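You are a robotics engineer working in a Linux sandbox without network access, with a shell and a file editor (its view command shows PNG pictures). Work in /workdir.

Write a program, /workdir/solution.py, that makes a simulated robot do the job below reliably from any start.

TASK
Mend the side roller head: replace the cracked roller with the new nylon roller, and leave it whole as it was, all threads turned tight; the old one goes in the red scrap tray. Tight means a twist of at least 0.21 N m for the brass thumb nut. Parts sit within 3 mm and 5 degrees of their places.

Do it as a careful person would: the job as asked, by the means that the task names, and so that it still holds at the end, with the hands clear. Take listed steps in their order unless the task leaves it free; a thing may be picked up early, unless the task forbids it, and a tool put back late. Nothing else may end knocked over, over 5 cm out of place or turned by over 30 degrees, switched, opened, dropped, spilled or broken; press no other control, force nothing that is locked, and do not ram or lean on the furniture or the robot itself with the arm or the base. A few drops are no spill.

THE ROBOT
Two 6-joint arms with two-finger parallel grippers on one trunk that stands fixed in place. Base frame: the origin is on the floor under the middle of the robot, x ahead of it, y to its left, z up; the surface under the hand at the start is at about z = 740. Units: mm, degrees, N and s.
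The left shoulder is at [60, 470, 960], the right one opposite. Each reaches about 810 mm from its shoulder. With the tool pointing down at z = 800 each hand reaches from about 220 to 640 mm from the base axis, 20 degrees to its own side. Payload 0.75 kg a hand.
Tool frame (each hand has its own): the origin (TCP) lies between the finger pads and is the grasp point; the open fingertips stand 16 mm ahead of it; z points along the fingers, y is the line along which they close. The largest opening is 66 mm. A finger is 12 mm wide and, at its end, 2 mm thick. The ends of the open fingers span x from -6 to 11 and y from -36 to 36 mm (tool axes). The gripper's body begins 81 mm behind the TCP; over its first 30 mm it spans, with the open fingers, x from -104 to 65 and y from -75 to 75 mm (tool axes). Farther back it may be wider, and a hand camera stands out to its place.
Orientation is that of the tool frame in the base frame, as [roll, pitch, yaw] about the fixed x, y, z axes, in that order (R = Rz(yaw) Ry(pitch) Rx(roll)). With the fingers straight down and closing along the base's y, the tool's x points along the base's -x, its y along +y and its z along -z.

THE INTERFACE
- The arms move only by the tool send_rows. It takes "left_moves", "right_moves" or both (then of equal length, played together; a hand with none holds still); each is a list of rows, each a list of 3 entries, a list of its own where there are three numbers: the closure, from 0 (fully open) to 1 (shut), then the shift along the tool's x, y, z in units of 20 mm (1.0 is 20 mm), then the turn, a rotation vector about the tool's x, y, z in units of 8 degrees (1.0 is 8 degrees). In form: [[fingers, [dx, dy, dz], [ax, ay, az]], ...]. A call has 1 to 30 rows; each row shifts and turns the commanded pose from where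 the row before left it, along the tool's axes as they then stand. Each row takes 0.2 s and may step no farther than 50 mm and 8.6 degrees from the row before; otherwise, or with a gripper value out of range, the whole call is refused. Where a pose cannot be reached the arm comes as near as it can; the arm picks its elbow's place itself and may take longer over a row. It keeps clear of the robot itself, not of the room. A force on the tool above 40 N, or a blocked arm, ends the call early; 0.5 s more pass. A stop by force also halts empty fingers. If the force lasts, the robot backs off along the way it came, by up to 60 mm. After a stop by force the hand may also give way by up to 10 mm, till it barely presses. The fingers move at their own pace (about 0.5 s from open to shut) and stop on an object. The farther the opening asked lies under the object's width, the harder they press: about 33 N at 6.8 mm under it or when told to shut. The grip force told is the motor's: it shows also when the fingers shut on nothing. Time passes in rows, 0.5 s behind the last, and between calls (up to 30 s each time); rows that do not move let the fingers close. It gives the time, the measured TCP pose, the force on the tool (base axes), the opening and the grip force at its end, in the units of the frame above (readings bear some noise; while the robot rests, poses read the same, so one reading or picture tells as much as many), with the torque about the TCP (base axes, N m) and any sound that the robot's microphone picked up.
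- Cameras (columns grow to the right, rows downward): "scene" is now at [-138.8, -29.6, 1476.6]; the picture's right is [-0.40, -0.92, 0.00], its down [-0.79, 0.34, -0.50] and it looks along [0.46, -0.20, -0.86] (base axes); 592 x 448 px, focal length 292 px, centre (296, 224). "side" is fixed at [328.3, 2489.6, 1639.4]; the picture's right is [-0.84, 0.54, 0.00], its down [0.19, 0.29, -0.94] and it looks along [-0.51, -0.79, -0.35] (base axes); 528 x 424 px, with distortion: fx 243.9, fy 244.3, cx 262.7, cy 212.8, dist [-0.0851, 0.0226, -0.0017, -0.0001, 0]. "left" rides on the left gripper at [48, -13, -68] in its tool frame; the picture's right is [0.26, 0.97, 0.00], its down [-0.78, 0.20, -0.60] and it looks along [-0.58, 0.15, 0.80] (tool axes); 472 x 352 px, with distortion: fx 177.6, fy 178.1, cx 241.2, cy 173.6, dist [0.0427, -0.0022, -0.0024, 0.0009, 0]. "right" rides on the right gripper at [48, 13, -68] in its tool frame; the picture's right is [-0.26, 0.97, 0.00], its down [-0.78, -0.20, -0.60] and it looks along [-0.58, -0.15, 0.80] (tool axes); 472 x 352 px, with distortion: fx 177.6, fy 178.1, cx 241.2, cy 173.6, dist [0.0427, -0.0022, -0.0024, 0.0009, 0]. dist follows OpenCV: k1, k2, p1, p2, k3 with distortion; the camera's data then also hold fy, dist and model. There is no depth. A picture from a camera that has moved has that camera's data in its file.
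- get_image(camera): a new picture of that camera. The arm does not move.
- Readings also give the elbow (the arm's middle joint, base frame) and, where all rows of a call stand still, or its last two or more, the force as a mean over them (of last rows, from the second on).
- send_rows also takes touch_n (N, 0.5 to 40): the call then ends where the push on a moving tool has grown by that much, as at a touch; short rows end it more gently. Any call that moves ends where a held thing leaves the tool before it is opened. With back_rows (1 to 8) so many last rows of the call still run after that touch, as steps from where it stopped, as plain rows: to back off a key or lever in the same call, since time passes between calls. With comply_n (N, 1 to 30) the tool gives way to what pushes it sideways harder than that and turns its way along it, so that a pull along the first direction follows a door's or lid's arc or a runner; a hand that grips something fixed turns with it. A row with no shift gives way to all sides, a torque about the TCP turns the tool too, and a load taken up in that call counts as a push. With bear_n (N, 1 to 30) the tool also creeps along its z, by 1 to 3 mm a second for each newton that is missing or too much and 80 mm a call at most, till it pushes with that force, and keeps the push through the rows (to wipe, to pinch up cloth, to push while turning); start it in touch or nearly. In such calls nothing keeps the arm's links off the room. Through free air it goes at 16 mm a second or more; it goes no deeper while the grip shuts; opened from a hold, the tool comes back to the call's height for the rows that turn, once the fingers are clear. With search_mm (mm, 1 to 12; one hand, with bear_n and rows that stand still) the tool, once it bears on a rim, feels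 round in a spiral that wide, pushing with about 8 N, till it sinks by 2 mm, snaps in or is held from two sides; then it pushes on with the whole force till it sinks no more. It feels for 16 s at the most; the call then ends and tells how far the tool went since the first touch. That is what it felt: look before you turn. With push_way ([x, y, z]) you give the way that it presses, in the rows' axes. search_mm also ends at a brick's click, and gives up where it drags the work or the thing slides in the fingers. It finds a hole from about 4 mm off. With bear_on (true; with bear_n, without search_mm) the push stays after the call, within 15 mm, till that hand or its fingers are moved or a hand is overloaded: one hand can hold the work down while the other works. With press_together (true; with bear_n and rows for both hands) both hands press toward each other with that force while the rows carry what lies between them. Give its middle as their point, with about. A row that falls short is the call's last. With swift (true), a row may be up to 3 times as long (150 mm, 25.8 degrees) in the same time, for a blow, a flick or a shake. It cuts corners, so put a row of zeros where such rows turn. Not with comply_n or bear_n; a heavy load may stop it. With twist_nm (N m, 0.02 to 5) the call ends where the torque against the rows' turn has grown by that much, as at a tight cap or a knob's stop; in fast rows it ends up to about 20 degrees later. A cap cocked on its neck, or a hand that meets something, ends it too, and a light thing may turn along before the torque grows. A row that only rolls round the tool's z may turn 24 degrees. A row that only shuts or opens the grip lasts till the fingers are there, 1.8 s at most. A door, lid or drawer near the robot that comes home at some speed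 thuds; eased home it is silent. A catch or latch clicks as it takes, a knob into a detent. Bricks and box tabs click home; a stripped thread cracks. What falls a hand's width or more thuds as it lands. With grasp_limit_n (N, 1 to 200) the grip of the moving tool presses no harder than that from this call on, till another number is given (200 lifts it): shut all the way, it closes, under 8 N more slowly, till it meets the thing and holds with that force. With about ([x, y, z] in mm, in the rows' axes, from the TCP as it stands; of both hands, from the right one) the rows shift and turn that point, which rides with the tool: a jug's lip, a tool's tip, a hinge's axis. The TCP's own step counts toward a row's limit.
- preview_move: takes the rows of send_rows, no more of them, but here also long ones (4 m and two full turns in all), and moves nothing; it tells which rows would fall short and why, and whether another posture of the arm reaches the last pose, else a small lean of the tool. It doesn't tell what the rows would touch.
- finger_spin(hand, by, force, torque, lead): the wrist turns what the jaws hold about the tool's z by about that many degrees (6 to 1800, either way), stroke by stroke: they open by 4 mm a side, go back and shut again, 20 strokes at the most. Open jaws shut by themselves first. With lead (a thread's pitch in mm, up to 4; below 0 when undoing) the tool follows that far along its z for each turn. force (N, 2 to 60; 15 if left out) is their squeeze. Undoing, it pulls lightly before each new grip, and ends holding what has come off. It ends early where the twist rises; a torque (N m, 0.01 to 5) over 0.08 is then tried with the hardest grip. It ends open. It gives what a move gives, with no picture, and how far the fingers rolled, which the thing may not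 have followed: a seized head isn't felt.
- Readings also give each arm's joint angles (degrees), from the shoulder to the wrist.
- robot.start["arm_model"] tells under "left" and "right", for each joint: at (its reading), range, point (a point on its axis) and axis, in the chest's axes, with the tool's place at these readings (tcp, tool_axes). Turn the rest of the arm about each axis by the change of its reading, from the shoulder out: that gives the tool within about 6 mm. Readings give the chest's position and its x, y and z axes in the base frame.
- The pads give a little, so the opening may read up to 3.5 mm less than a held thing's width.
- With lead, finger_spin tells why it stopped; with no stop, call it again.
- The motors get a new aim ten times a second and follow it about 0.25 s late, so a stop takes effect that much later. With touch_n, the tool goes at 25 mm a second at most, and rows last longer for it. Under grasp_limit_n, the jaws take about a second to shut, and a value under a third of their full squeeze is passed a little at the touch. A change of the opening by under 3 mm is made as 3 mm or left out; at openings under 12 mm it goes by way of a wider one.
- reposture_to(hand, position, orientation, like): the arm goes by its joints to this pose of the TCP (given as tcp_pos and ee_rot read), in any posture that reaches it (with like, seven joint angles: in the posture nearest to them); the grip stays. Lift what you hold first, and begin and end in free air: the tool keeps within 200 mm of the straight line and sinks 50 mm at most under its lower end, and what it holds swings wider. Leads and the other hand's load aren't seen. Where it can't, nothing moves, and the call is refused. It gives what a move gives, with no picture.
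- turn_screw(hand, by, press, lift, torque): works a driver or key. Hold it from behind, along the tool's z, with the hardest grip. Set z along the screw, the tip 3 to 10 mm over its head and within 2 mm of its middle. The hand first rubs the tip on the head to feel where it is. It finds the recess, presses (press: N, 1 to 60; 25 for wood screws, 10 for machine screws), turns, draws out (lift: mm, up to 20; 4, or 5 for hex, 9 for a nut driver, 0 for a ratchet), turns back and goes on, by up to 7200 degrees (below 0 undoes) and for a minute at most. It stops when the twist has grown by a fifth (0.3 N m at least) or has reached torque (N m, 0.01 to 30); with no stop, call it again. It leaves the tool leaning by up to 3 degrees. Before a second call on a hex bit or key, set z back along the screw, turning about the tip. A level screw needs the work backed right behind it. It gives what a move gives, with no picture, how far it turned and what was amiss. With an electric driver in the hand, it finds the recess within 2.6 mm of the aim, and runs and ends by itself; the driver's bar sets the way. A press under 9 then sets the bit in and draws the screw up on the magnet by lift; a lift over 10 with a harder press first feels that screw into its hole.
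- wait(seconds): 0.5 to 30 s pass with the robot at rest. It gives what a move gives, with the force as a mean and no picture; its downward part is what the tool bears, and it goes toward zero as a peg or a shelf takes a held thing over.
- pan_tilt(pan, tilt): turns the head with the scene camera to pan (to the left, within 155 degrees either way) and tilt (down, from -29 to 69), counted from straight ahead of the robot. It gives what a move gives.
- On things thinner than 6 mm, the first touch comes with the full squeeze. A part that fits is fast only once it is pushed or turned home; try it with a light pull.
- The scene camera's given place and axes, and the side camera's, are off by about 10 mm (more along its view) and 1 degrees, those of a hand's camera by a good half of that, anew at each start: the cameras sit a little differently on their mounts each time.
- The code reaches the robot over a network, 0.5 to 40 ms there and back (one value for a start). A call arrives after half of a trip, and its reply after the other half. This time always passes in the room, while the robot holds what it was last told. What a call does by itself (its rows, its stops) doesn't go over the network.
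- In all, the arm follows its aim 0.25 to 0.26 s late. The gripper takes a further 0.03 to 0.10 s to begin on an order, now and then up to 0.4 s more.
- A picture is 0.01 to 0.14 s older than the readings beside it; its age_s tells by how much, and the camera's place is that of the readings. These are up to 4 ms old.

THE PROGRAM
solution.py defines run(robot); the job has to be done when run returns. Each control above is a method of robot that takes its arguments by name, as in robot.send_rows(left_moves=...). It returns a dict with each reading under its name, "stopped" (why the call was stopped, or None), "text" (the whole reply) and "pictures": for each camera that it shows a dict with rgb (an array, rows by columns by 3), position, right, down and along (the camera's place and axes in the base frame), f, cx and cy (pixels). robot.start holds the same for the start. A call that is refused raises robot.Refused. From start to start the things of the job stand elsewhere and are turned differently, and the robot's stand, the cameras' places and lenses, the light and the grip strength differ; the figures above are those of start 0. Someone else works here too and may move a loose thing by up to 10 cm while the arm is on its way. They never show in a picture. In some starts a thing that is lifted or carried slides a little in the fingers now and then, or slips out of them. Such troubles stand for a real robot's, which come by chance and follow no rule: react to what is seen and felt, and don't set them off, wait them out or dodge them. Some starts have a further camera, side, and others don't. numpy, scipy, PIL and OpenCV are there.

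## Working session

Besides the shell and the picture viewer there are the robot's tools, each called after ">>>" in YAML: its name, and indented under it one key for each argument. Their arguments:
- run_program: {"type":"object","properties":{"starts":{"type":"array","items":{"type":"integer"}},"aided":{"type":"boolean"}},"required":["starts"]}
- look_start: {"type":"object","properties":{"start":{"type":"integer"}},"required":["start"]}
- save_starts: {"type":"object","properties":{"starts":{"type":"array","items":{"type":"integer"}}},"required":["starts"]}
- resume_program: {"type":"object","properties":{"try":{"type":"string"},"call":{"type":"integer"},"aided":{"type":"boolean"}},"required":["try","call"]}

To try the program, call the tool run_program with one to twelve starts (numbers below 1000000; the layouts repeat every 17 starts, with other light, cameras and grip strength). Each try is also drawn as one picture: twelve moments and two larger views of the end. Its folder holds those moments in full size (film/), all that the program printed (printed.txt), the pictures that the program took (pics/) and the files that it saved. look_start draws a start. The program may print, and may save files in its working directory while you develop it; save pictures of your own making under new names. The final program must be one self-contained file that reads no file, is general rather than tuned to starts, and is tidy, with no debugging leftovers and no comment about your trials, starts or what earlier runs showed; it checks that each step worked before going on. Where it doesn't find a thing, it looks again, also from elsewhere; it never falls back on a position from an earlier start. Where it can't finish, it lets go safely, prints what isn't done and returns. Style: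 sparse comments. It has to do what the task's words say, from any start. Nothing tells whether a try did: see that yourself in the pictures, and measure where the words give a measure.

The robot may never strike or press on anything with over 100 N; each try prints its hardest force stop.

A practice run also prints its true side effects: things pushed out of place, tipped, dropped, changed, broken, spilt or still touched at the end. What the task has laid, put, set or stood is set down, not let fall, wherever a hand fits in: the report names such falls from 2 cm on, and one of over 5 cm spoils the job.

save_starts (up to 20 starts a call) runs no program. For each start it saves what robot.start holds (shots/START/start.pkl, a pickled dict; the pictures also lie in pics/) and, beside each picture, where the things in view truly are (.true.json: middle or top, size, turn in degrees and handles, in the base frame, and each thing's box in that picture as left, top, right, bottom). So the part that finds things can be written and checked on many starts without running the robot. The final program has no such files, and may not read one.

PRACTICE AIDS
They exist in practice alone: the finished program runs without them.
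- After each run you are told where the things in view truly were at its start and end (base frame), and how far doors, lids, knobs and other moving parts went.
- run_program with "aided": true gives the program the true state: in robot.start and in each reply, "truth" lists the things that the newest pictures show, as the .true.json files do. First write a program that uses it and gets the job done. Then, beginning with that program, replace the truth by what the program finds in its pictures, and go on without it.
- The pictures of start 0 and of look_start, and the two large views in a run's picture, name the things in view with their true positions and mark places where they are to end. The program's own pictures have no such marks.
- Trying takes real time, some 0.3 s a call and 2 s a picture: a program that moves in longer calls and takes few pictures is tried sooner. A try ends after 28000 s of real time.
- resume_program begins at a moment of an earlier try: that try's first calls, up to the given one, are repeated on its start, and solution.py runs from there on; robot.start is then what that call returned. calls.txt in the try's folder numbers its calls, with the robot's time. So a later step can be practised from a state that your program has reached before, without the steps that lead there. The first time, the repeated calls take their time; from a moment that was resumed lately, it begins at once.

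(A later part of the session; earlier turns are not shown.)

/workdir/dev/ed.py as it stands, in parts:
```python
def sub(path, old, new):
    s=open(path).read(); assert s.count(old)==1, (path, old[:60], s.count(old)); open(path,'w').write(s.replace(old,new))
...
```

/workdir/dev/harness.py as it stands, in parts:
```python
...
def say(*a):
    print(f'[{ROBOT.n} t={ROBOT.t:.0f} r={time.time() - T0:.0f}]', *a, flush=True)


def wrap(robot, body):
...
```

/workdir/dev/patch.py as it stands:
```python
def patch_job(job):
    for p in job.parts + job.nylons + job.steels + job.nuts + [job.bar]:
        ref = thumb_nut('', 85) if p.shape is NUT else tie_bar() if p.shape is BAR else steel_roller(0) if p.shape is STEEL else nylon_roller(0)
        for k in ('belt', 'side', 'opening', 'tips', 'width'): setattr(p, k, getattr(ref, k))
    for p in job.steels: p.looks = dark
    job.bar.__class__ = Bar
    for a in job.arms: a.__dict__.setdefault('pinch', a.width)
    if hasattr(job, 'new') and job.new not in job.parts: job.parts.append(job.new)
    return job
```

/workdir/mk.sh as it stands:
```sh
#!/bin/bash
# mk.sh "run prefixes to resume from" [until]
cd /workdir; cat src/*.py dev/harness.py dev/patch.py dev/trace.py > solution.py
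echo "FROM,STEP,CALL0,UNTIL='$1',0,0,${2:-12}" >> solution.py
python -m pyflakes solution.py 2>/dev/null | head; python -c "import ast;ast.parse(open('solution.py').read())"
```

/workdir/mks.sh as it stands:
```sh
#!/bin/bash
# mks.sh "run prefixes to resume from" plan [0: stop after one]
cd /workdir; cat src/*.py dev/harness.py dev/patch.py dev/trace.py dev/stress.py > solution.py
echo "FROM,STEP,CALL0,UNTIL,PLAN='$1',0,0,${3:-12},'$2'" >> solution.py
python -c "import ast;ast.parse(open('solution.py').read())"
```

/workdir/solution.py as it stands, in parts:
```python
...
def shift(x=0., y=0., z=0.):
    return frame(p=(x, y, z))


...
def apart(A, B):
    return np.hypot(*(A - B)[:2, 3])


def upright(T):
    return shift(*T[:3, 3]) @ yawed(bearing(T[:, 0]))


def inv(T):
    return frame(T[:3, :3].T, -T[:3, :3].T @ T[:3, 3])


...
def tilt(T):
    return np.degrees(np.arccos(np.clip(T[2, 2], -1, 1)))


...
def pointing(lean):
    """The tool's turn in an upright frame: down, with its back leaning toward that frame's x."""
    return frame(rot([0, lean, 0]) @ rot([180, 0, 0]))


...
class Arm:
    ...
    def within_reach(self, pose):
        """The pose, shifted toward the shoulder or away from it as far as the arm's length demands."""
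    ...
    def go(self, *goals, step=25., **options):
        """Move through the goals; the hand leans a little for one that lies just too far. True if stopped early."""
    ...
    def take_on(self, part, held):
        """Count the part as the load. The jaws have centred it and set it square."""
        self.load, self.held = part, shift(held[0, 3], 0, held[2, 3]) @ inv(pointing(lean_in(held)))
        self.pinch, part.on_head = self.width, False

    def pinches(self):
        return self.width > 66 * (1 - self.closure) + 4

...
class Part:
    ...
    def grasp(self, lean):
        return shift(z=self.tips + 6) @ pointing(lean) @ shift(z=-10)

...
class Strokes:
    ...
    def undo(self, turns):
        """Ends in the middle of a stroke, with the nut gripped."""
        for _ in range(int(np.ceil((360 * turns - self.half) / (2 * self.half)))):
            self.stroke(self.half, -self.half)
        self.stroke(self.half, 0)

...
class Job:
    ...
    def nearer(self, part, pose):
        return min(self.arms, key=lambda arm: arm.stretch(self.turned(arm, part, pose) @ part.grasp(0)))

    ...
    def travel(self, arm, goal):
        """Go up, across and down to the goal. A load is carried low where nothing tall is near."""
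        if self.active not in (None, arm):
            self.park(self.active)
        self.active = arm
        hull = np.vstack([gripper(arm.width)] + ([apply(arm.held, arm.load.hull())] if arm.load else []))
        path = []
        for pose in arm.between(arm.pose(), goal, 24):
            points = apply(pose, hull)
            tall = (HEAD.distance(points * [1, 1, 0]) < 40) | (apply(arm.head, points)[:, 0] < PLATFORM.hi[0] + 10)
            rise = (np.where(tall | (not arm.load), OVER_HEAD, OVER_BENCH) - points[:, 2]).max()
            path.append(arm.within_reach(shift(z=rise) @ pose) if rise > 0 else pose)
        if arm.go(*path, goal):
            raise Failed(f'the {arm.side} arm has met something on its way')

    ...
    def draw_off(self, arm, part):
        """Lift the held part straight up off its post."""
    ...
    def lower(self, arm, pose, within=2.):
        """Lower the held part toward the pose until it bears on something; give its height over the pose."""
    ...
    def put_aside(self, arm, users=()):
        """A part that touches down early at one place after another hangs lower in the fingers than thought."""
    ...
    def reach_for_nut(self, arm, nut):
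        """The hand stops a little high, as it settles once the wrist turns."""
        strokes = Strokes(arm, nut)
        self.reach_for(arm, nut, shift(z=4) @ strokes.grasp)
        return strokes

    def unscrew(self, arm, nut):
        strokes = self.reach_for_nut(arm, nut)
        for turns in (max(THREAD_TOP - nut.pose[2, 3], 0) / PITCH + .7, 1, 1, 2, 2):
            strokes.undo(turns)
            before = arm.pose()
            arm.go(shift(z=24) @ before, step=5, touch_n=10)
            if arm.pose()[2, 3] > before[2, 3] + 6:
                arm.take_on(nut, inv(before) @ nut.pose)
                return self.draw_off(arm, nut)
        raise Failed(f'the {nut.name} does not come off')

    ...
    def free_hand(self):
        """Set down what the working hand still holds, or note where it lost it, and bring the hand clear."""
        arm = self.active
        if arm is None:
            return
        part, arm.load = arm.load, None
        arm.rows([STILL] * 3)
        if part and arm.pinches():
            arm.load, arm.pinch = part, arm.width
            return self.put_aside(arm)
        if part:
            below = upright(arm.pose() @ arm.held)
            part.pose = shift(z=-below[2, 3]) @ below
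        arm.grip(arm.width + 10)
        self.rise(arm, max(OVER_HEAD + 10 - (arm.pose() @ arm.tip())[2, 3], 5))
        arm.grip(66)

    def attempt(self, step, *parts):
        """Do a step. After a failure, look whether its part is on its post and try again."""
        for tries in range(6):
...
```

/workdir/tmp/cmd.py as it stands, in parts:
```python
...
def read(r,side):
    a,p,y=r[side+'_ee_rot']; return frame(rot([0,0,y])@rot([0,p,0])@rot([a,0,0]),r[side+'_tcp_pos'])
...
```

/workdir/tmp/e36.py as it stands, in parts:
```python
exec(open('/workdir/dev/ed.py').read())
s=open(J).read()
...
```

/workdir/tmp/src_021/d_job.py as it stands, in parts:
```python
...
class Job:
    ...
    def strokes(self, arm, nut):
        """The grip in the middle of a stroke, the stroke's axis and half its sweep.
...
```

```bash
cd /workdir && cat dev/ed.py && python - <<'E'
exec(open('/workdir/dev/ed.py').read())
sub(J,'''        if part and arm.pinches():
            arm.load, arm.pinch = part, arm.width
            return self.put_aside(arm)
        if part:
            below = upright(arm.pose() @ arm.held)
            part.pose = shift(z=-below[2, 3]) @ below
''','''        if part:
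            pose = arm.pose() @ arm.held
            if arm.pinches():
                arm.load, arm.pinch = part, arm.width
                if apart(pose, part.seat) > 12 or pose[2, 3] > part.rim:
                    return self.put_aside(arm)
                self.lower(arm, shift(z=part.seat[2, 3] - pose[2, 3]) @ pose)
            arm.load, part.pose = None, shift(z=-pose[2, 3]) @ upright(pose)
''')
sub(J,'''        """Set down what the working hand still holds, or note where it lost it, and bring the hand clear."""
''','''        """Set down what the working hand still holds, or note where it lost it, and bring the hand clear.

        Low on a post the fingers may have shut on the post itself, so there they do not pull."""
''')
sub(J,'''    def unscrew(self, arm, nut):
''','''    def unscrew(self, arm, nut):
        """Ends with the nut gripped and lifted to the tip of its post."""
''')
sub(J,'''            arm.go(shift(z=24) @ before, step=5, touch_n=10)
            if arm.pose()[2, 3] > before[2, 3] + 6:
                arm.take_on(nut, inv(before) @ nut.pose)
                return self.draw_off(arm, nut)
''','''            arm.go(shift(z=10) @ before, step=5, touch_n=10)
            if arm.pose()[2, 3] > before[2, 3] + 5:
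                return arm.take_on(nut, inv(before) @ nut.pose)
''')
sub(J,'''            path.append(arm.within_reach(shift(z=rise) @ pose) if rise > 0 else pose)
''','''            if arm.load and not path and rise > 0:
                path.append(shift(z=min(rise, 10)) @ pose)
            path.append(arm.within_reach(shift(z=rise) @ pose) if rise > 0 else pose)
''')
E
cat > dev/lift.py <<'E'


def lift_test(robot):
    job=Job(robot); job.attempt(job.survey)
    for nut in job.nuts[::-1]:
        arm=job.nearer(nut,nut.seat); strokes=job.reach_for_nut(arm,nut)
        for turns,name in ((1.4,'fast'),(1.4,'fast'),(1.4,'fast'),(3,'free')):
            strokes.undo(turns); before=arm.pose()
            for h in (10,):
                t=arm.go(shift(z=h)@before,step=5,touch_n=10)
                print(nut.name,name,'lean',round(tilt(strokes.grasp@pointing(0))),'touch',t,'moved',(arm.pose()-before)[:3,3].round(1),'F',arm.reply[arm.side+'_ft_force'],file=sys.__stdout__); say(nut.name,name,'LIFT lean',round(tilt(strokes.grasp@pointing(0))),t,(arm.pose()-before)[:3,3].round(1),arm.reply[arm.side+'_ft_force'])
        arm.take_on(nut,inv(before)@nut.pose); job.put_aside(arm,[arm])
def run(robot): wrap(robot,lift_test)
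E
./mk.sh "" && cat dev/lift.py >> solution.py
```

```text
def sub(path, old, new):
    s=open(path).read(); assert s.count(old)==1, (path, old[:60], s.count(old)); open(path,'w').write(s.replace(old,new))
def between(path, a, b, new):
    s=open(path).read(); i=s.index(a); j=s.index(b,i); open(path,'w').write(s[:i]+new+s[j:])
G='/workdir/src/a_geo.py'; S='/workdir/src/b_see.py'; A='/workdir/src/c_arm.py'; J='/workdir/src/d_job.py'; T='/workdir/dev/trace.py'
```

>>> run_program:
  starts: [1,2,5,7]
  aided: true

```text
start 1: the program ran to its end; ended at 117 s after 67 calls; force stops 0; side effects: none; picture: runs/050_start1/film.png
truly, at the start (base frame, mm): nylon roller middle [450.0, 15.0, 784.0], turned -90.0 degrees; steel roller middle [450.0, 15.0, 818.0], turned -90.0 degrees; nylon roller middle [576.0, 161.0, 760.0], turned 5.0 degrees; nylon roller middle [450.0, -155.0, 784.0], turned -90.0 degrees; steel roller middle [450.0, -155.0, 818.0], turned -90.0 degrees; tie bar middle [450.0, -70.0, 839.0], turned -90.0 degrees; brass thumb nut middle [450.0, 15.0, 853.0], turned -90.0 degrees; brass thumb nut middle [450.0, -155.0, 853.0], turned -90.0 degrees; cracked roller middle [450.0, -70.0, 784.0], turned -90.0 degrees; former scrap top [465.0, -345.0, 744.0], turned -90.0 degrees; hose spigot middle [433.0, 336.0, 765.0], turned -90.0 degrees; red scrap tray middle [465.0, -345.0, 755.0], turned -90.0 degrees
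truly, at the end (base frame, mm): nylon roller middle [450.0, 15.0, 784.0], turned -90.0 degrees; steel roller middle [450.0, 15.0, 818.0], turned -90.0 degrees; nylon roller middle [576.0, 161.0, 760.0], turned 5.0 degrees; steel roller middle [450.0, -70.0, 818.0], turned -90.0 degrees; nylon roller middle [450.0, -155.0, 784.0], turned -90.0 degrees; steel roller middle [450.0, -155.0, 818.0], turned -90.0 degrees; tie bar middle [450.0, -70.0, 839.0], turned -90.0 degrees; brass thumb nut middle [700.0, -65.0, 755.0], turned 0.0 degrees; brass thumb nut middle [450.0, -155.0, 853.0], turned -90.0 degrees; cracked roller middle [450.0, -70.0, 784.0], turned -90.0 degrees; former scrap top [465.0, -345.0, 744.0], turned -90.0 degrees; red scrap tray middle [465.0, -345.0, 755.0], turned -90.0 degrees; hose spigot middle [433.0, 336.0, 765.0], turned -90.0 degrees; black thumb nut middle [510.0, 336.0, 756.0], turned 90.0 degrees; roller leaflet middle [811.0, -59.0, 873.0], turned -89.0 degrees; black thumb nut middle [510.0, 408.0, 756.0], turned 90.0 degrees
left thumb nut fast lean 5 touch True moved [-0.2  0.1  0.1] F [-2.5, 3.8, -4.4]
left thumb nut fast lean 5 touch False moved [-0.1 -0.1  0. ] F [-6.5, 7.8, -8.0]
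left thumb nut fast lean 5 touch False moved [ 0.1 -1.   8.5] F [-3.9, 4.8, -2.3]
   ~~~~~~~~~~~^^^^^^^^^^^^^^^^^^^^^^^
  File "solution.py", line 1778, in g
    try: r=f(self,*a,**k)
           ~^^^^^^^^^^^^^
  File "solution.py", line 946, in stroke
    raise Failed(f'the fingers find no hold on the {nut.name}')
<run_path>.Failed: the fingers find no hold on the left thumb nut

start 2: the program ran to its end; ended at 423 s after 178 calls; force stops 0; side effects: none; picture: runs/050_start2/film.png
truly, at the start (base frame, mm): nylon roller middle [500.0, -35.0, 784.0], turned -90.0 degrees; steel roller middle [500.0, -35.0, 818.0], turned -90.0 degrees; nylon roller middle [403.0, 45.0, 760.0], turned -115.0 degrees; steel roller middle [500.0, -120.0, 818.0], turned -90.0 degrees; nylon roller middle [500.0, -205.0, 784.0], turned -90.0 degrees; steel roller middle [500.0, -205.0, 818.0], turned -90.0 degrees; tie bar middle [500.0, -120.0, 839.0], turned -90.0 degrees; brass thumb nut middle [500.0, -35.0, 853.0], turned -90.0 degrees; cracked roller middle [500.0, -120.0, 784.0], turned -90.0 degrees; former scrap top [515.0, -395.0, 744.0], turned -90.0 degrees; red scrap tray middle [515.0, -395.0, 755.0], turned -90.0 degrees
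truly, at the end (base frame, mm): nylon roller middle [500.0, -35.0, 784.0], turned -90.0 degrees; steel roller middle [500.0, -35.0, 818.0], turned -90.0 degrees; nylon roller middle [403.0, 45.0, 760.0], turned -115.0 degrees; steel roller middle [500.0, -120.0, 818.0], turned -90.0 degrees; nylon roller middle [500.0, -205.0, 784.0], turned -90.0 degrees; steel roller middle [500.0, -205.0, 818.0], turned -90.0 degrees; tie bar middle [500.0, -120.0, 839.0], turned -90.0 degrees; brass thumb nut middle [391.0, -239.0, 748.0], turned 3.0 degrees; brass thumb nut middle [315.0, -241.0, 748.0], turned -164.0 degrees; cracked roller middle [500.0, -120.0, 784.0], turned -90.0 degrees; former scrap top [515.0, -395.0, 744.0], turned -90.0 degrees; red scrap tray middle [515.0, -395.0, 755.0], turned -90.0 degrees; roller leaflet middle [722.0, -66.0, 873.0], turned -94.0 degrees
left thumb nut fast lean 14 touch True moved [-0.  0. -0.] F [2.0, 0.2, 2.4]
left thumb nut fast lean 14 touch True moved [-0.  -0.1  0.2] F [0.5, 0.5, 5.6]
left thumb nut fast lean 14 touch True moved [ 0.  -0.1  0. ] F [1.4, 0.8, 2.3]
left thumb nut free lean 14 touch False moved [-0.5 -0.3  3.6] F [-0.1, -0.2, -2.2]
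right thumb nut fast lean 0 touch True moved [ 0. -0.  0.] F [1.7, -0.1, 1.3]
right thumb nut fast lean 0 touch True moved [0.  0.1 0.1] F [-0.6, -0.5, 6.5]
right thumb nut fast lean 0 touch False moved [-0.4 -0.1  3. ] F [1.3, 0.9, -2.9]
right thumb nut free lean 0 touch False moved [-0.8 -0.5  2.8] F [0.3, 0.0, -2.3]

start 5: the program ran to its end; ended at 271 s after 131 calls; force stops 0; side effects: none; picture: runs/050_start5/film.png
truly, at the start (base frame, mm): nylon roller middle [450.0, -85.0, 784.0], turned -90.0 degrees; steel roller middle [450.0, -85.0, 818.0], turned -90.0 degrees; nylon roller middle [338.0, 68.0, 760.0], turned -166.0 degrees; steel roller middle [450.0, -170.0, 818.0], turned -90.0 degrees; nylon roller middle [450.0, -255.0, 784.0], turned -90.0 degrees; steel roller middle [450.0, -255.0, 818.0], turned -90.0 degrees; tie bar middle [450.0, -170.0, 839.0], turned -90.0 degrees; brass thumb nut middle [450.0, -85.0, 853.0], turned -90.0 degrees; brass thumb nut middle [450.0, -255.0, 853.0], turned -90.0 degrees; cracked roller middle [450.0, -170.0, 784.0], turned -90.0 degrees; former scrap top [465.0, -445.0, 744.0], turned -90.0 degrees; red scrap tray middle [465.0, -445.0, 755.0], turned -90.0 degrees; hose spigot middle [433.0, 236.0, 765.0], turned -90.0 degrees; drain plug middle [443.0, 308.0, 765.0], turned -90.0 degrees
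truly, at the end (base frame, mm): nylon roller middle [450.0, -85.0, 784.0], turned -90.0 degrees; steel roller middle [450.0, -85.0, 818.0], turned -90.0 degrees; nylon roller middle [338.0, 68.0, 760.0], turned -166.0 degrees; steel roller middle [450.0, -170.0, 818.0], turned -90.0 degrees; nylon roller middle [450.0, -255.0, 784.0], turned -90.0 degrees; steel roller middle [450.0, -255.0, 818.0], turned -90.0 degrees; tie bar middle [450.0, -170.0, 839.0], turned -90.0 degrees; brass thumb nut middle [338.0, -290.0, 748.0], turned -120.0 degrees; brass thumb nut middle [295.0, -211.0, 748.0], turned -162.0 degrees; cracked roller middle [450.0, -170.0, 784.0], turned -90.0 degrees; former scrap top [465.0, -445.0, 744.0], turned -90.0 degrees; red scrap tray middle [465.0, -445.0, 755.0], turned -90.0 degrees; black thumb nut middle [510.0, 236.0, 756.0], turned 90.0 degrees; vent cap middle [573.0, 236.0, 757.0], turned 90.0 degrees; roller leaflet middle [733.0, -205.0, 873.0], turned -104.0 degrees; filter lid middle [590.0, 540.0, 803.0], turned -90.0 degrees
left thumb nut fast lean 0 touch True moved [-0.  0. -0.] F [0.4, 1.0, -0.1]
left thumb nut fast lean 0 touch True moved [-0.1 -0.3  0.4] F [-0.4, -0.2, 7.4]
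left thumb nut fast lean 0 touch False moved [-0.4 -0.2  2.5] F [0.4, 0.3, -2.6]
left thumb nut free lean 0 touch False moved [-0.7 -0.2  1.1] F [2.8, 3.8, -3.3]
right thumb nut fast lean 0 touch True moved [-0.1 -0.1  0. ] F [0.8, -0.5, 2.6]
right thumb nut fast lean 0 touch True moved [-0.1  0.   0.1] F [-1.0, -0.8, -1.7]
right thumb nut fast lean 0 touch False moved [-0.6 -0.7  3.6] F [3.8, 1.9, -3.5]
right thumb nut free lean 0 touch False moved [-0.7 -0.7  1.5] F [6.4, 2.8, -5.1]

start 7: the program ran to its end; ended at 436 s after 179 calls; force stops 0; side effects: none; picture: runs/050_start7/film.png
truly, at the start (base frame, mm): nylon roller middle [500.0, 15.0, 784.0], turned -90.0 degrees; steel roller middle [500.0, 15.0, 818.0], turned -90.0 degrees; nylon roller middle [378.0, 53.0, 760.0], turned 25.0 degrees; steel roller middle [500.0, -70.0, 818.0], turned -90.0 degrees; nylon roller middle [500.0, -155.0, 784.0], turned -90.0 degrees; steel roller middle [500.0, -155.0, 818.0], turned -90.0 degrees; tie bar middle [500.0, -70.0, 839.0], turned -90.0 degrees; brass thumb nut middle [500.0, 15.0, 853.0], turned -90.0 degrees; brass thumb nut middle [500.0, -155.0, 853.0], turned -90.0 degrees; cracked roller middle [500.0, -70.0, 784.0], turned -90.0 degrees; former scrap top [515.0, -345.0, 744.0], turned -90.0 degrees
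truly, at the end (base frame, mm): nylon roller middle [500.0, 15.0, 784.0], turned -90.0 degrees; steel roller middle [500.0, 15.0, 818.0], turned -90.0 degrees; nylon roller middle [386.0, 41.0, 760.0], turned 24.0 degrees; steel roller middle [500.0, -70.0, 818.0], turned -90.0 degrees; nylon roller middle [500.0, -155.0, 784.0], turned -90.0 degrees; steel roller middle [500.0, -155.0, 818.0], turned -90.0 degrees; tie bar middle [500.0, -70.0, 839.0], turned -90.0 degrees; brass thumb nut middle [331.0, 189.0, 748.0], turned -109.0 degrees; brass thumb nut middle [377.0, -189.0, 748.0], turned -117.0 degrees; cracked roller middle [500.0, -70.0, 784.0], turned -90.0 degrees; former scrap top [515.0, -345.0, 744.0], turned -90.0 degrees; red scrap tray middle [515.0, -345.0, 755.0], turned -90.0 degrees; hose spigot middle [483.0, 336.0, 765.0], turned -90.0 degrees; black thumb nut middle [560.0, 336.0, 756.0], turned 90.0 degrees
left thumb nut fast lean 21 touch True moved [-0.2 -0.   0.1] F [0.5, -1.2, 0.1]
left thumb nut fast lean 21 touch True moved [ 0.  0. -0.] F [1.1, 0.4, 2.0]
left thumb nut fast lean 21 touch True moved [-0.1  0.   0.1] F [1.6, -0.8, 1.7]
left thumb nut free lean 21 touch False moved [-0.9  0.5  2.4] F [0.6, -0.5, -3.3]
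right thumb nut fast lean 0 touch True moved [-0.   0.   0.1] F [2.7, 1.0, 1.8]
right thumb nut fast lean 0 touch True moved [-0.1 -0.1  0.1] F [0.9, 0.6, 0.8]
right thumb nut fast lean 0 touch False moved [-0.7 -1.   3.5] F [3.8, 2.1, -3.9]
right thumb nut free lean 0 touch False moved [-0.3 -0.4  3.2] F [2.7, 2.4, -4.8]
```

```bash
cd /workdir && for d in runs/050*; do echo $d; grep -E "LIFT|part q|RAISED|NOTE|set_down" $d/out.txt | cut -c1-170; done
```

```text
runs/050_start1
[42 t=61 r=38]       NOTE {'stopped in row 3 (left hand)': "the force on the tool changed by as much as was asked; the commanded pose now lies on the row's line, as far a
[42 t=61 r=38] left thumb nut fast LIFT lean 5 True [-0.2  0.1  0.1] [-2.5, 3.8, -4.4]
[52 t=85 r=51] left thumb nut fast LIFT lean 5 False [-0.1 -0.1  0. ] [-6.5, 7.8, -8.0]
[63 t=109 r=65] left thumb nut fast LIFT lean 5 False [ 0.1 -1.   8.5] [-3.9, 4.8, -2.3]
[64 t=111 r=66]       NOTE {'heard': 'thud'} 
[67 t=117 r=69]  stroke 160 -160 RAISED Failed the fingers find no hold on the left thumb nut
runs/050_start2
[58 t=103 r=64]       NOTE {'stopped in row 3 (right hand)': "the force on the tool changed by as much as was asked; the commanded pose now lies on the row's line, as far
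[58 t=103 r=64] left thumb nut fast LIFT lean 14 True [-0.  0. -0.] [2.0, 0.2, 2.4]
[74 t=152 r=92]       NOTE {'stopped in row 3 (right hand)': "the force on the tool changed by as much as was asked; the commanded pose now lies on the row's line, as far
[74 t=152 r=92] left thumb nut fast LIFT lean 14 True [-0.  -0.1  0.2] [0.5, 0.5, 5.6]
[90 t=202 r=122]       NOTE {'stopped in row 3 (right hand)': "the force on the tool changed by as much as was asked; the commanded pose now lies on the row's line, as fa
[90 t=202 r=122] left thumb nut fast LIFT lean 14 True [ 0.  -0.1  0. ] [1.4, 0.8, 2.3]
[120 t=296 r=177] left thumb nut free LIFT lean 14 False [-0.5 -0.3  3.6] [-0.1, -0.2, -2.2]
[122 t=300 r=180]  observe R -> view head q0.81 n144 x[-0.1  1.3 -0.   0.1  0.   0.1] | part q0.70 n63 x[-0.3  0.2  1.1  0.2  0.6  0. ]
[124 t=303 r=182]       NOTE {'stopped in row 5 (right hand)': "the force on the tool changed by as much as was asked; the commanded pose now lies on the row's line, as f
[126 t=306 r=183] set_down R [-110. -120.    0.] -> True tcp[-110.5 -125.5   60.5] w49.2 F[-0.2, 0.5, -1.6] tw-0.00
[143 t=338 r=203]       NOTE {'stopped in row 3 (right hand)': "the force on the tool changed by as much as was asked; the commanded pose now lies on the row's line, as f
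[143 t=338 r=203] right thumb nut fast LIFT lean 0 True [ 0. -0.  0.] [1.7, -0.1, 1.3]
[150 t=359 r=216]       NOTE {'stopped in row 3 (right hand)': "the force on the tool changed by as much as was asked; the commanded pose now lies on the row's line, as f
[150 t=359 r=216] right thumb nut fast LIFT lean 0 True [0.  0.1 0.1] [-0.6, -0.5, 6.5]
[158 t=381 r=230] right thumb nut fast LIFT lean 0 False [-0.4 -0.1  3. ] [1.3, 0.9, -2.9]
[172 t=414 r=252] right thumb nut free LIFT lean 0 False [-0.8 -0.5  2.8] [0.3, 0.0, -2.3]
[174 t=417 r=256]  observe R -> view part q0.83 n70 x[-0.   0.1  0.6  0.4  1.1 -0. ] | head q0.68 n473 x[ 0.1 -0.9  1.   0.  -0.1  0. ]
[176 t=421 r=258]       NOTE {'stopped in row 6 (right hand)': "the force on the tool changed by as much as was asked; the commanded pose now lies on the row's line, as f
[178 t=423 r=260] set_down R [-185. -120.    0.] -> True tcp[-188.1 -122.4   61.9] w48.8 F[0.0, 0.3, -2.5] tw-0.04
runs/050_start5
[42 t=68 r=41]       NOTE {'stopped in row 3 (right hand)': "the force on the tool changed by as much as was asked; the commanded pose now lies on the row's line, as far 
[42 t=68 r=41] left thumb nut fast LIFT lean 0 True [-0.  0. -0.] [0.4, 1.0, -0.1]
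[50 t=90 r=55]       NOTE {'stopped in row 3 (right hand)': "the force on the tool changed by as much as was asked; the commanded pose now lies on the row's line, as far 
[50 t=90 r=55] left thumb nut fast LIFT lean 0 True [-0.1 -0.3  0.4] [-0.4, -0.2, 7.4]
[58 t=112 r=68] left thumb nut fast LIFT lean 0 False [-0.4 -0.2  2.5] [0.4, 0.3, -2.6]
[71 t=144 r=84] left thumb nut free LIFT lean 0 False [-0.7 -0.2  1.1] [2.8, 3.8, -3.3]
[73 t=148 r=87]  observe R -> view part q0.78 n63 x[-0.6  0.1  1.6  0.4  3.6  0. ] | head q0.63 n352 x[ 0.4  1.1  0.4  0.1 -0.1  0.1]
[75 t=151 r=89]       NOTE {'stopped in row 6 (right hand)': "the force on the tool changed by as much as was asked; the commanded pose now lies on the row's line, as far
[77 t=154 r=91] set_down R [-110. -120.    0.] -> True tcp[-112.1 -120.4   60.2] w49.3 F[-0.5, 0.4, -2.3] tw0.03
[95 t=186 r=109]       NOTE {'stopped in row 3 (right hand)': "the force on the tool changed by as much as was asked; the commanded pose now lies on the row's line, as fa
[95 t=186 r=109] right thumb nut fast LIFT lean 0 True [-0.1 -0.1  0. ] [0.8, -0.5, 2.6]
[103 t=208 r=121]       NOTE {'stopped in row 3 (right hand)': "the force on the tool changed by as much as was asked; the commanded pose now lies on the row's line, as f
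[103 t=208 r=121] right thumb nut fast LIFT lean 0 True [-0.1  0.   0.1] [-1.0, -0.8, -1.7]
[111 t=230 r=134] right thumb nut fast LIFT lean 0 False [-0.6 -0.7  3.6] [3.8, 1.9, -3.5]
[125 t=262 r=151] right thumb nut free LIFT lean 0 False [-0.7 -0.7  1.5] [6.4, 2.8, -5.1]
[127 t=266 r=154]  observe R -> view part q0.88 n64 x[-0.5 -0.1  1.7  0.3  4.8  0. ] | head q0.77 n541 x[ 0.8 -0.8  0.5 -0.2 -0.2 -0. ]
[129 t=269 r=156]       NOTE {'stopped in row 6 (right hand)': "the force on the tool changed by as much as was asked; the commanded pose now lies on the row's line, as f
[131 t=271 r=157] set_down R [-155.  -40.    0.] -> True tcp[-156.8  -41.1   61.4] w49.0 F[-0.5, 0.1, -2.8] tw-0.01
runs/050_start7
[49 t=89 r=61]       NOTE {'stopped in row 3 (left hand)': "the force on the tool changed by as much as was asked; the commanded pose now lies on the row's line, as far a
[49 t=89 r=61] left thumb nut fast LIFT lean 21 True [-0.2 -0.   0.1] [0.5, -1.2, 0.1]
[66 t=143 r=91]       NOTE {'stopped in row 3 (left hand)': "the force on the tool changed by as much as was asked; the commanded pose now lies on the row's line, as far 
[66 t=143 r=91] left thumb nut fast LIFT lean 21 True [ 0.  0. -0.] [1.1, 0.4, 2.0]
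[82 t=194 r=121]       NOTE {'stopped in row 3 (left hand)': "the force on the tool changed by as much as was asked; the commanded pose now lies on the row's line, as far
[82 t=194 r=121] left thumb nut fast LIFT lean 21 True [-0.1  0.   0.1] [1.6, -0.8, 1.7]
[112 t=294 r=184] left thumb nut free LIFT lean 21 False [-0.9  0.5  2.4] [0.6, -0.5, -3.3]
[114 t=297 r=187]  observe L -> view part q0.90 n62 x[-0.3 -0.1  1.1  1.1  1.1  0. ] | head q0.72 n527 x[-0.2 -2.2 -0.3  0.   0.  -0.1]
[116 t=300 r=189]       NOTE {'stopped in row 4 (left hand)': "the force on the tool changed by as much as was asked; the commanded pose now lies on the row's line, as fa
[117 t=301 r=190] set_down L [-140.  120.    0.] -> False tcp[-135.2  115.7   80.3] w28.1 load[-131.1  113.5   62.7] tilt[-2.  -1.7] F[0.6, -0.5, -2.5] tw0.01
[119 t=304 r=193]  observe L -> view(free) part q0.97 n62 x[-0.2  0.1 -0.1  0.1 -1.6  0. ] | head q0.85 n52 x[ 0.1  0.4 -0.2  0.  -0.   0. ] | head q0.85 n52 x[-0.2  0.6 
[121 t=308 r=196]       NOTE {'stopped in row 9 (left hand)': "the force on the tool changed by as much as was asked; the commanded pose now lies on the row's line, as fa
[123 t=310 r=197] set_down L [-170.  260.    0.] -> True tcp[-170.7  268.8   60.8] w49.2 F[0.2, 1.0, -2.5] tw0.05
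[145 t=350 r=221]       NOTE {'stopped in row 3 (right hand)': "the force on the tool changed by as much as was asked; the commanded pose now lies on the row's line, as f
[145 t=350 r=221] right thumb nut fast LIFT lean 0 True [-0.   0.   0.1] [2.7, 1.0, 1.8]
[152 t=371 r=235]       NOTE {'stopped in row 3 (right hand)': "the force on the tool changed by as much as was asked; the commanded pose now lies on the row's line, as f
[152 t=371 r=235] right thumb nut fast LIFT lean 0 True [-0.1 -0.1  0.1] [0.9, 0.6, 0.8]
[160 t=393 r=251] right thumb nut fast LIFT lean 0 False [-0.7 -1.   3.5] [3.8, 2.1, -3.9]
[173 t=426 r=274] right thumb nut free LIFT lean 0 False [-0.3 -0.4  3.2] [2.7, 2.4, -4.8]
[175 t=430 r=277]  observe R -> view part q0.91 n65 x[-0.1 -0.   0.7  0.6  2.5 -0. ] | head q0.70 n257 x[ 0.9  0.3  0.7  0.1 -0.1  0. ]
[177 t=433 r=279]       NOTE {'stopped in row 6 (right hand)': "the force on the tool changed by as much as was asked; the commanded pose now lies on the row's line, as f
[179 t=436 r=280] set_down R [-125. -120.    0.] -> True tcp[-126.7 -119.5   59.5] w48.8 F[-0.3, -0.6, -1.9] tw-0.00
```

```bash
cd /workdir && python - <<'E'
exec(open('/workdir/dev/ed.py').read())
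sub(J,'''            arm.go(shift(z=10) @ before, step=5, touch_n=10)
            if arm.pose()[2, 3] > before[2, 3] + 5:
''','''            arm.go(shift(z=13) @ before, step=5, touch_n=10)
            if arm.pose()[2, 3] > before[2, 3] + 2:
''')
sub(J,"shift(z=min(rise, 10))","shift(z=min(rise, 16))")
E
./mks.sh "" "sbnsbsbnsb"; sed -n 120,200p dev/trace.py; cat dev/patch.py dev/t.sh dev/sum.py
```

```text
                L=pickle.load(open(d+'/log.pkl','rb')); n=int(n)
                if far(L[n][2])>6: continue
                STEP=max(int(i) for i,c in re.findall(r'checkpoint (\d+) call (\d+)',out) if int(c)<n); FROM=os.path.basename(d); CALL0=n
                job=restore(f'{FROM}/job{STEP}.pkl'); side=next(k for k in L[n][1] if k.endswith('_moves'))[:-6]
                arm=job.active=getattr(job,side); arm.closure=L[n][1][side+'_moves'][-1][0]; part=job.steps()[STEP-1][2]
                if 'stroke' not in next((l for l in out.splitlines() if l.startswith(f'[{n} ') and 'RAISED' in l),'stroke'):
                    arm.load,arm.held,part.on_head=part,inv(part.grasp(tilt(arm.pose()@pointing(0)))),False
                say('resuming at a slip',FROM,STEP,n,part.name,state(arm)); return job,True
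    raise RuntimeError('no checkpoint')
def body(robot):
    job,broken=pick_checkpoint(robot) if FROM and robot.start['time_s']>0 else (Job(robot),False)
    if STEP==0: save(job,0); job.attempt(loud(job,job.survey,0))
    for i,(name,step,part) in enumerate(job.steps(),1):
        if i<STEP or i>=UNTIL: continue
        if broken:
            def step(*parts,real=step,first=[1]):
                if first: first.pop(); raise Failed('resumed')
                real(*parts)
        else: save(job,i)
        say('=====',name); job.attempt(loud(job,step,i),part); broken=False
    save(job,UNTIL)
    if UNTIL>=12: job.attempt(job.withdraw); say('ALL DONE')
def run(robot): wrap(robot,body)
def patch_job(job):
    for p in job.parts + job.nylons + job.steels + job.nuts + [job.bar]:
        ref = thumb_nut('', 85) if p.shape is NUT else tie_bar() if p.shape is BAR else steel_roller(0) if p.shape is STEEL else nylon_roller(0)
        for k in ('belt', 'side', 'opening', 'tips', 'width'): setattr(p, k, getattr(ref, k))
    for p in job.steels: p.looks = dark
    job.bar.__class__ = Bar
    for a in job.arms: a.__dict__.setdefault('pinch', a.width)
    if hasattr(job, 'new') and job.new not in job.parts: job.parts.append(job.new)
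    return job
#!/bin/bash
# t.sh run from to [width]: trace lines between two calls
awk -v a=$2 -v b=$3 '/^\[/{n=substr($1,2)+0} n>=a&&n<=b' runs/$1/out.txt | sed -E "s/ r=[0-9]+\]/]/; s/the force on the tool changed by as much as was asked[^}]*/touch/; s/; the commanded pose[^}]*//; s/ +/ /g; s/\[ /[/g; s/ \]/]/g" | cut -c1-${4:-200}
import sys,glob,re,os
for d in sorted(sum([glob.glob(f'runs/{a}*') for a in sys.argv[1:]],[]),key=lambda d:(d[:8],int(d.split('start')[1]))):
    if not os.path.exists(d+'/out.txt'): print(d,'no out'); continue
    L=open(d+'/out.txt').read().splitlines(); done=any('ALL DONE' in l for l in L)
    cp=[re.search(r't=(\d+).*checkpoint (\S+) call (\d+)',l).groups() for l in L if '== checkpoint' in l]
    print('##',d[5:],'DONE' if done else 'NOT DONE',' '.join(f'{b}:{c}' for a,b,c in cp),'searches',sum('first touch' in l for l in L),[l for l in L if l.startswith('[')][-1].split(']')[0])
    n=0
    for l in L:
        odd='NOTE' in l and not any(k in l for k in('force on the tool changed by as much','first touch','torque against'))
        if 'FAILED TRY' in l or odd or l.startswith('<run_path>') or re.match(r'\w+Error',l) or ('glide' in l or 'clasp' in l or 'set_down' in l) and '-> False' in l:
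            n+=1
            if n<9: print('   ',re.sub(r'; the commanded.*|r=\d+','',re.sub(r'\s+',' ',l))[:150])
    if n>=9: print('    ...',n)
```

>>> run_program:
  starts: [46,47,48,49,51,56]
  aided: true

```text
start 46: the program ran to its end; ended at 1244 s after 613 calls; force stops 0; side effects: none; picture: runs/051_start46/film.png
truly, at the start (base frame, mm): nylon roller middle [450.0, 15.0, 784.0], turned -90.0 degrees; steel roller middle [450.0, 15.0, 818.0], turned -90.0 degrees; nylon roller middle [338.0, 94.0, 760.0], turned -35.0 degrees; steel roller middle [450.0, -70.0, 818.0], turned -90.0 degrees; nylon roller middle [450.0, -155.0, 784.0], turned -90.0 degrees; steel roller middle [450.0, -155.0, 818.0], turned -90.0 degrees; tie bar middle [450.0, -70.0, 839.0], turned -90.0 degrees; brass thumb nut middle [450.0, 15.0, 853.0], turned -90.0 degrees; brass thumb nut middle [450.0, -155.0, 853.0], turned -90.0 degrees; cracked roller middle [450.0, -70.0, 784.0], turned -90.0 degrees; former scrap top [465.0, -345.0, 744.0], turned -90.0 degrees; hose spigot middle [433.0, 336.0, 765.0], turned -90.0 degrees; black thumb nut middle [510.0, 336.0, 756.0], turned 90.0 degrees; drain plug middle [442.0, 408.0, 765.0], turned -90.0 degrees; roller leaflet middle [710.0, -36.0, 873.0], turned -71.0 degrees; vent cap middle [573.0, 336.0, 757.0], turned 90.0 degrees
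truly, at the end (base frame, mm):

start 47: the program ran to its end; ended at 1082 s after 595 calls; force stops 0; side effects: former scrap was pushed out of place; picture: runs/051_start47/film.png
truly, at the start (base frame, mm): nylon roller middle [450.0, 15.0, 784.0], turned -90.0 degrees; steel roller middle [450.0, 15.0, 818.0], turned -90.0 degrees; nylon roller middle [400.0, 114.0, 760.0], turned 136.0 degrees; steel roller middle [450.0, -70.0, 818.0], turned -90.0 degrees; nylon roller middle [450.0, -155.0, 784.0], turned -90.0 degrees; steel roller middle [450.0, -155.0, 818.0], turned -90.0 degrees; tie bar middle [450.0, -70.0, 839.0], turned -90.0 degrees; brass thumb nut middle [450.0, 15.0, 853.0], turned -90.0 degrees; brass thumb nut middle [450.0, -155.0, 853.0], turned -90.0 degrees; cracked roller middle [450.0, -70.0, 784.0], turned -90.0 degrees; former scrap top [465.0, -345.0, 744.0], turned -90.0 degrees; red scrap tray middle [465.0, -345.0, 755.0], turned -90.0 degrees
truly, at the end (base frame, mm): nylon roller middle [450.0, 15.0, 784.0], turned -90.0 degrees; steel roller middle [450.0, 15.0, 818.0], turned -90.0 degrees; nylon roller middle [326.0, 31.0, 760.0], turned 101.0 degrees; steel roller middle [282.0, 92.0, 754.0], turned -57.0 degrees; nylon roller middle [450.0, -155.0, 784.0], turned -90.0 degrees; steel roller middle [450.0, -155.0, 818.0], turned -90.0 degrees; tie bar middle [343.0, -369.0, 746.0], turned -90.0 degrees; brass thumb nut middle [356.0, 150.0, 748.0], turned 135.0 degrees; brass thumb nut middle [282.0, -199.0, 748.0], turned -123.0 degrees; cracked roller middle [450.0, -70.0, 784.0], turned -91.0 degrees; former scrap top [418.0, -415.0, 744.0], turned -91.0 degrees; red scrap tray middle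 [418.0, -415.0, 755.0], turned -91.0 degrees; hose spigot middle [433.0, 336.0, 765.0], turned -90.0 degrees

start 48: the program ran to its end; ended at 2106 s after 911 calls; force stops 0; side effects: former scrap was pushed out of place; picture: runs/051_start48/film.png
truly, at the start (base frame, mm): nylon roller middle [450.0, 15.0, 784.0], turned -90.0 degrees; steel roller middle [450.0, 15.0, 818.0], turned -90.0 degrees; nylon roller middle [333.0, 153.0, 760.0], turned -20.0 degrees; steel roller middle [450.0, -70.0, 818.0], turned -90.0 degrees; nylon roller middle [450.0, -155.0, 784.0], turned -90.0 degrees; steel roller middle [450.0, -155.0, 818.0], turned -90.0 degrees; tie bar middle [450.0, -70.0, 839.0], turned -90.0 degrees; brass thumb nut middle [450.0, 15.0, 853.0], turned -90.0 degrees; brass thumb nut middle [450.0, -155.0, 853.0], turned -90.0 degrees; cracked roller middle [450.0, -70.0, 784.0], turned -90.0 degrees; former scrap top [465.0, -345.0, 744.0], turned -90.0 degrees; red scrap tray middle [465.0, -345.0, 755.0], turned -90.0 degrees; hose spigot middle [433.0, 336.0, 765.0], turned -90.0 degrees; black thumb nut middle [510.0, 336.0, 756.0], turned 90.0 degrees; drain plug middle [443.0, 408.0, 765.0], turned -90.0 degrees; roller leaflet middle [724.0, -206.0, 873.0], turned -105.0 degrees
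truly, at the end (base frame, mm): nylon roller middle [450.0, 15.0, 784.0], turned -90.0 degrees; steel roller middle [450.0, 15.0, 818.0], turned -91.0 degrees; nylon roller middle [326.0, -96.0, 760.0], turned -171.0 degrees; steel roller middle [326.0, 67.0, 754.0], turned 116.0 degrees; nylon roller middle [450.0, -155.0, 784.0], turned -91.0 degrees; steel roller middle [450.0, -155.0, 818.0], turned -91.0 degrees; tie bar middle [531.0, -73.0, 746.0], turned -97.0 degrees; brass thumb nut middle [361.0, 153.0, 748.0], turned 40.0 degrees; cracked roller middle [353.0, -249.0, 760.0], turned -98.0 degrees; former scrap top [526.0, -358.0, 744.0], turned -102.0 degrees; roller leaflet middle [727.0, -206.0, 873.0], turned -105.0 degrees; red scrap tray middle [526.0, -358.0, 755.0], turned -102.0 degrees

start 49: the program ran to its end; ended at 2334 s after 870 calls; force stops 0; side effects: none; picture: runs/051_start49/film.png
truly, at the start (base frame, mm): nylon roller middle [450.0, 15.0, 784.0], turned -90.0 degrees; steel roller middle [450.0, 15.0, 818.0], turned -90.0 degrees; nylon roller middle [466.0, 149.0, 760.0], turned 89.0 degrees; steel roller middle [450.0, -70.0, 818.0], turned -90.0 degrees; nylon roller middle [450.0, -155.0, 784.0], turned -90.0 degrees; steel roller middle [450.0, -155.0, 818.0], turned -90.0 degrees; tie bar middle [450.0, -70.0, 839.0], turned -90.0 degrees; brass thumb nut middle [450.0, 15.0, 853.0], turned -90.0 degrees; brass thumb nut middle [450.0, -155.0, 853.0], turned -90.0 degrees; cracked roller middle [450.0, -70.0, 784.0], turned -90.0 degrees; former scrap top [465.0, -345.0, 744.0], turned -90.0 degrees; red scrap tray middle [465.0, -345.0, 755.0], turned -90.0 degrees; hose spigot middle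 [433.0, 336.0, 765.0], turned -90.0 degrees
truly, at the end (base frame, mm):

start 51: the program ran to its end; ended at 2250 s after 945 calls; force stops 0; side effects: none; picture: runs/051_start51/film.png
truly, at the start (base frame, mm): nylon roller middle [450.0, 65.0, 784.0], turned -90.0 degrees; steel roller middle [450.0, 65.0, 818.0], turned -90.0 degrees; nylon roller middle [344.0, 52.0, 760.0], turned 110.0 degrees; steel roller middle [450.0, -20.0, 818.0], turned -90.0 degrees; nylon roller middle [450.0, -105.0, 784.0], turned -90.0 degrees; steel roller middle [450.0, -105.0, 818.0], turned -90.0 degrees; tie bar middle [450.0, -20.0, 839.0], turned -90.0 degrees; brass thumb nut middle [450.0, 65.0, 853.0], turned -90.0 degrees; brass thumb nut middle [450.0, -105.0, 853.0], turned -90.0 degrees; cracked roller middle [450.0, -20.0, 784.0], turned -90.0 degrees; former scrap top [465.0, -295.0, 744.0], turned -90.0 degrees; red scrap tray middle [465.0, -295.0, 755.0], turned -90.0 degrees
truly, at the end (base frame, mm): nylon roller middle [450.0, 65.0, 784.0], turned -90.0 degrees; steel roller middle [450.0, 65.0, 818.0], turned -90.0 degrees; nylon roller middle [618.0, 58.0, 760.0], turned 89.0 degrees; steel roller middle [272.0, -5.0, 761.0], turned -15.0 degrees; nylon roller middle [450.0, -105.0, 784.0], turned -89.0 degrees; steel roller middle [450.0, -105.0, 818.0], turned -88.0 degrees; tie bar middle [369.0, -94.0, 746.0], turned -97.0 degrees; brass thumb nut middle [343.0, 179.0, 748.0], turned 140.0 degrees; brass thumb nut middle [325.0, -141.0, 748.0], turned -155.0 degrees; cracked roller middle [281.0, -60.0, 760.0], turned -48.0 degrees; former scrap top [465.0, -295.0, 744.0], turned -90.0 degrees; hose spigot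 middle [433.0, 386.0, 765.0], turned -90.0 degrees; red scrap tray middle [465.0, -295.0, 755.0], turned -90.0 degrees; drain plug middle [443.0, 458.0, 765.0], turned -90.0 degrees; black thumb nut middle [510.0, 386.0, 756.0], turned 90.0 degrees; black thumb nut middle [510.0, 458.0, 756.0], turned 90.0 degrees

start 56: the program ran to its end; ended at 1217 s after 578 calls; force stops 0; side effects: former lip is still touched; picture: runs/051_start56/film.png
truly, at the start (base frame, mm): nylon roller middle [450.0, -85.0, 784.0], turned -90.0 degrees; nylon roller middle [338.0, 68.0, 760.0], turned -166.0 degrees; nylon roller middle [450.0, -255.0, 784.0], turned -90.0 degrees; steel roller middle [450.0, -255.0, 818.0], turned -90.0 degrees; tie bar middle [450.0, -170.0, 839.0], turned -90.0 degrees; brass thumb nut middle [450.0, -255.0, 853.0], turned -90.0 degrees; cracked roller middle [450.0, -170.0, 784.0], turned -90.0 degrees; former scrap top [465.0, -445.0, 744.0], turned -90.0 degrees; filter lid middle [590.0, 540.0, 803.0], turned -90.0 degrees; leaf basket middle [435.0, 775.0, 776.0], turned 90.0 degrees; coarse screen middle [565.0, 758.0, 784.0], turned -90.0 degrees; weir plate middle [565.0, 800.0, 784.0], turned -90.0 degrees; fine screen middle [565.0, 842.0, 784.0], turned -90.0 degrees; drain plug middle [443.0, 308.0, 765.0], turned -90.0 degrees; red scrap tray middle [465.0, -445.0, 755.0], turned -90.0 degrees; black thumb nut middle [510.0, 308.0, 756.0], turned 90.0 degrees
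truly, at the end (base frame, mm): nylon roller middle [450.0, -85.0, 784.0], turned -90.0 degrees; steel roller middle [450.0, -85.0, 818.0], turned -90.0 degrees; nylon roller middle [321.0, -52.0, 760.0], turned -75.0 degrees; steel roller middle [317.0, -246.0, 781.0], turned 128.0 degrees; nylon roller middle [450.0, -255.0, 784.0], turned -89.0 degrees; steel roller middle [450.0, -255.0, 818.0], turned -90.0 degrees; tie bar middle [339.0, -471.0, 746.0], turned 89.0 degrees; brass thumb nut middle [341.0, -290.0, 748.0], turned -155.0 degrees; brass thumb nut middle [256.0, -223.0, 748.0], turned -96.0 degrees; cracked roller middle [450.0, -170.0, 784.0], turned -90.0 degrees; former scrap top [465.0, -445.0, 744.0], turned -90.0 degrees; red scrap tray middle [465.0, -445.0, 755.0], turned -90.0 degrees; roller leaflet middle [733.0, -205.0, 873.0], turned -104.0 degrees; filter lid middle [590.0, 540.0, 803.0], turned -90.0 degrees; carton leaflet middle [574.0, -50.0, 518.0], turned -90.0 degrees
```

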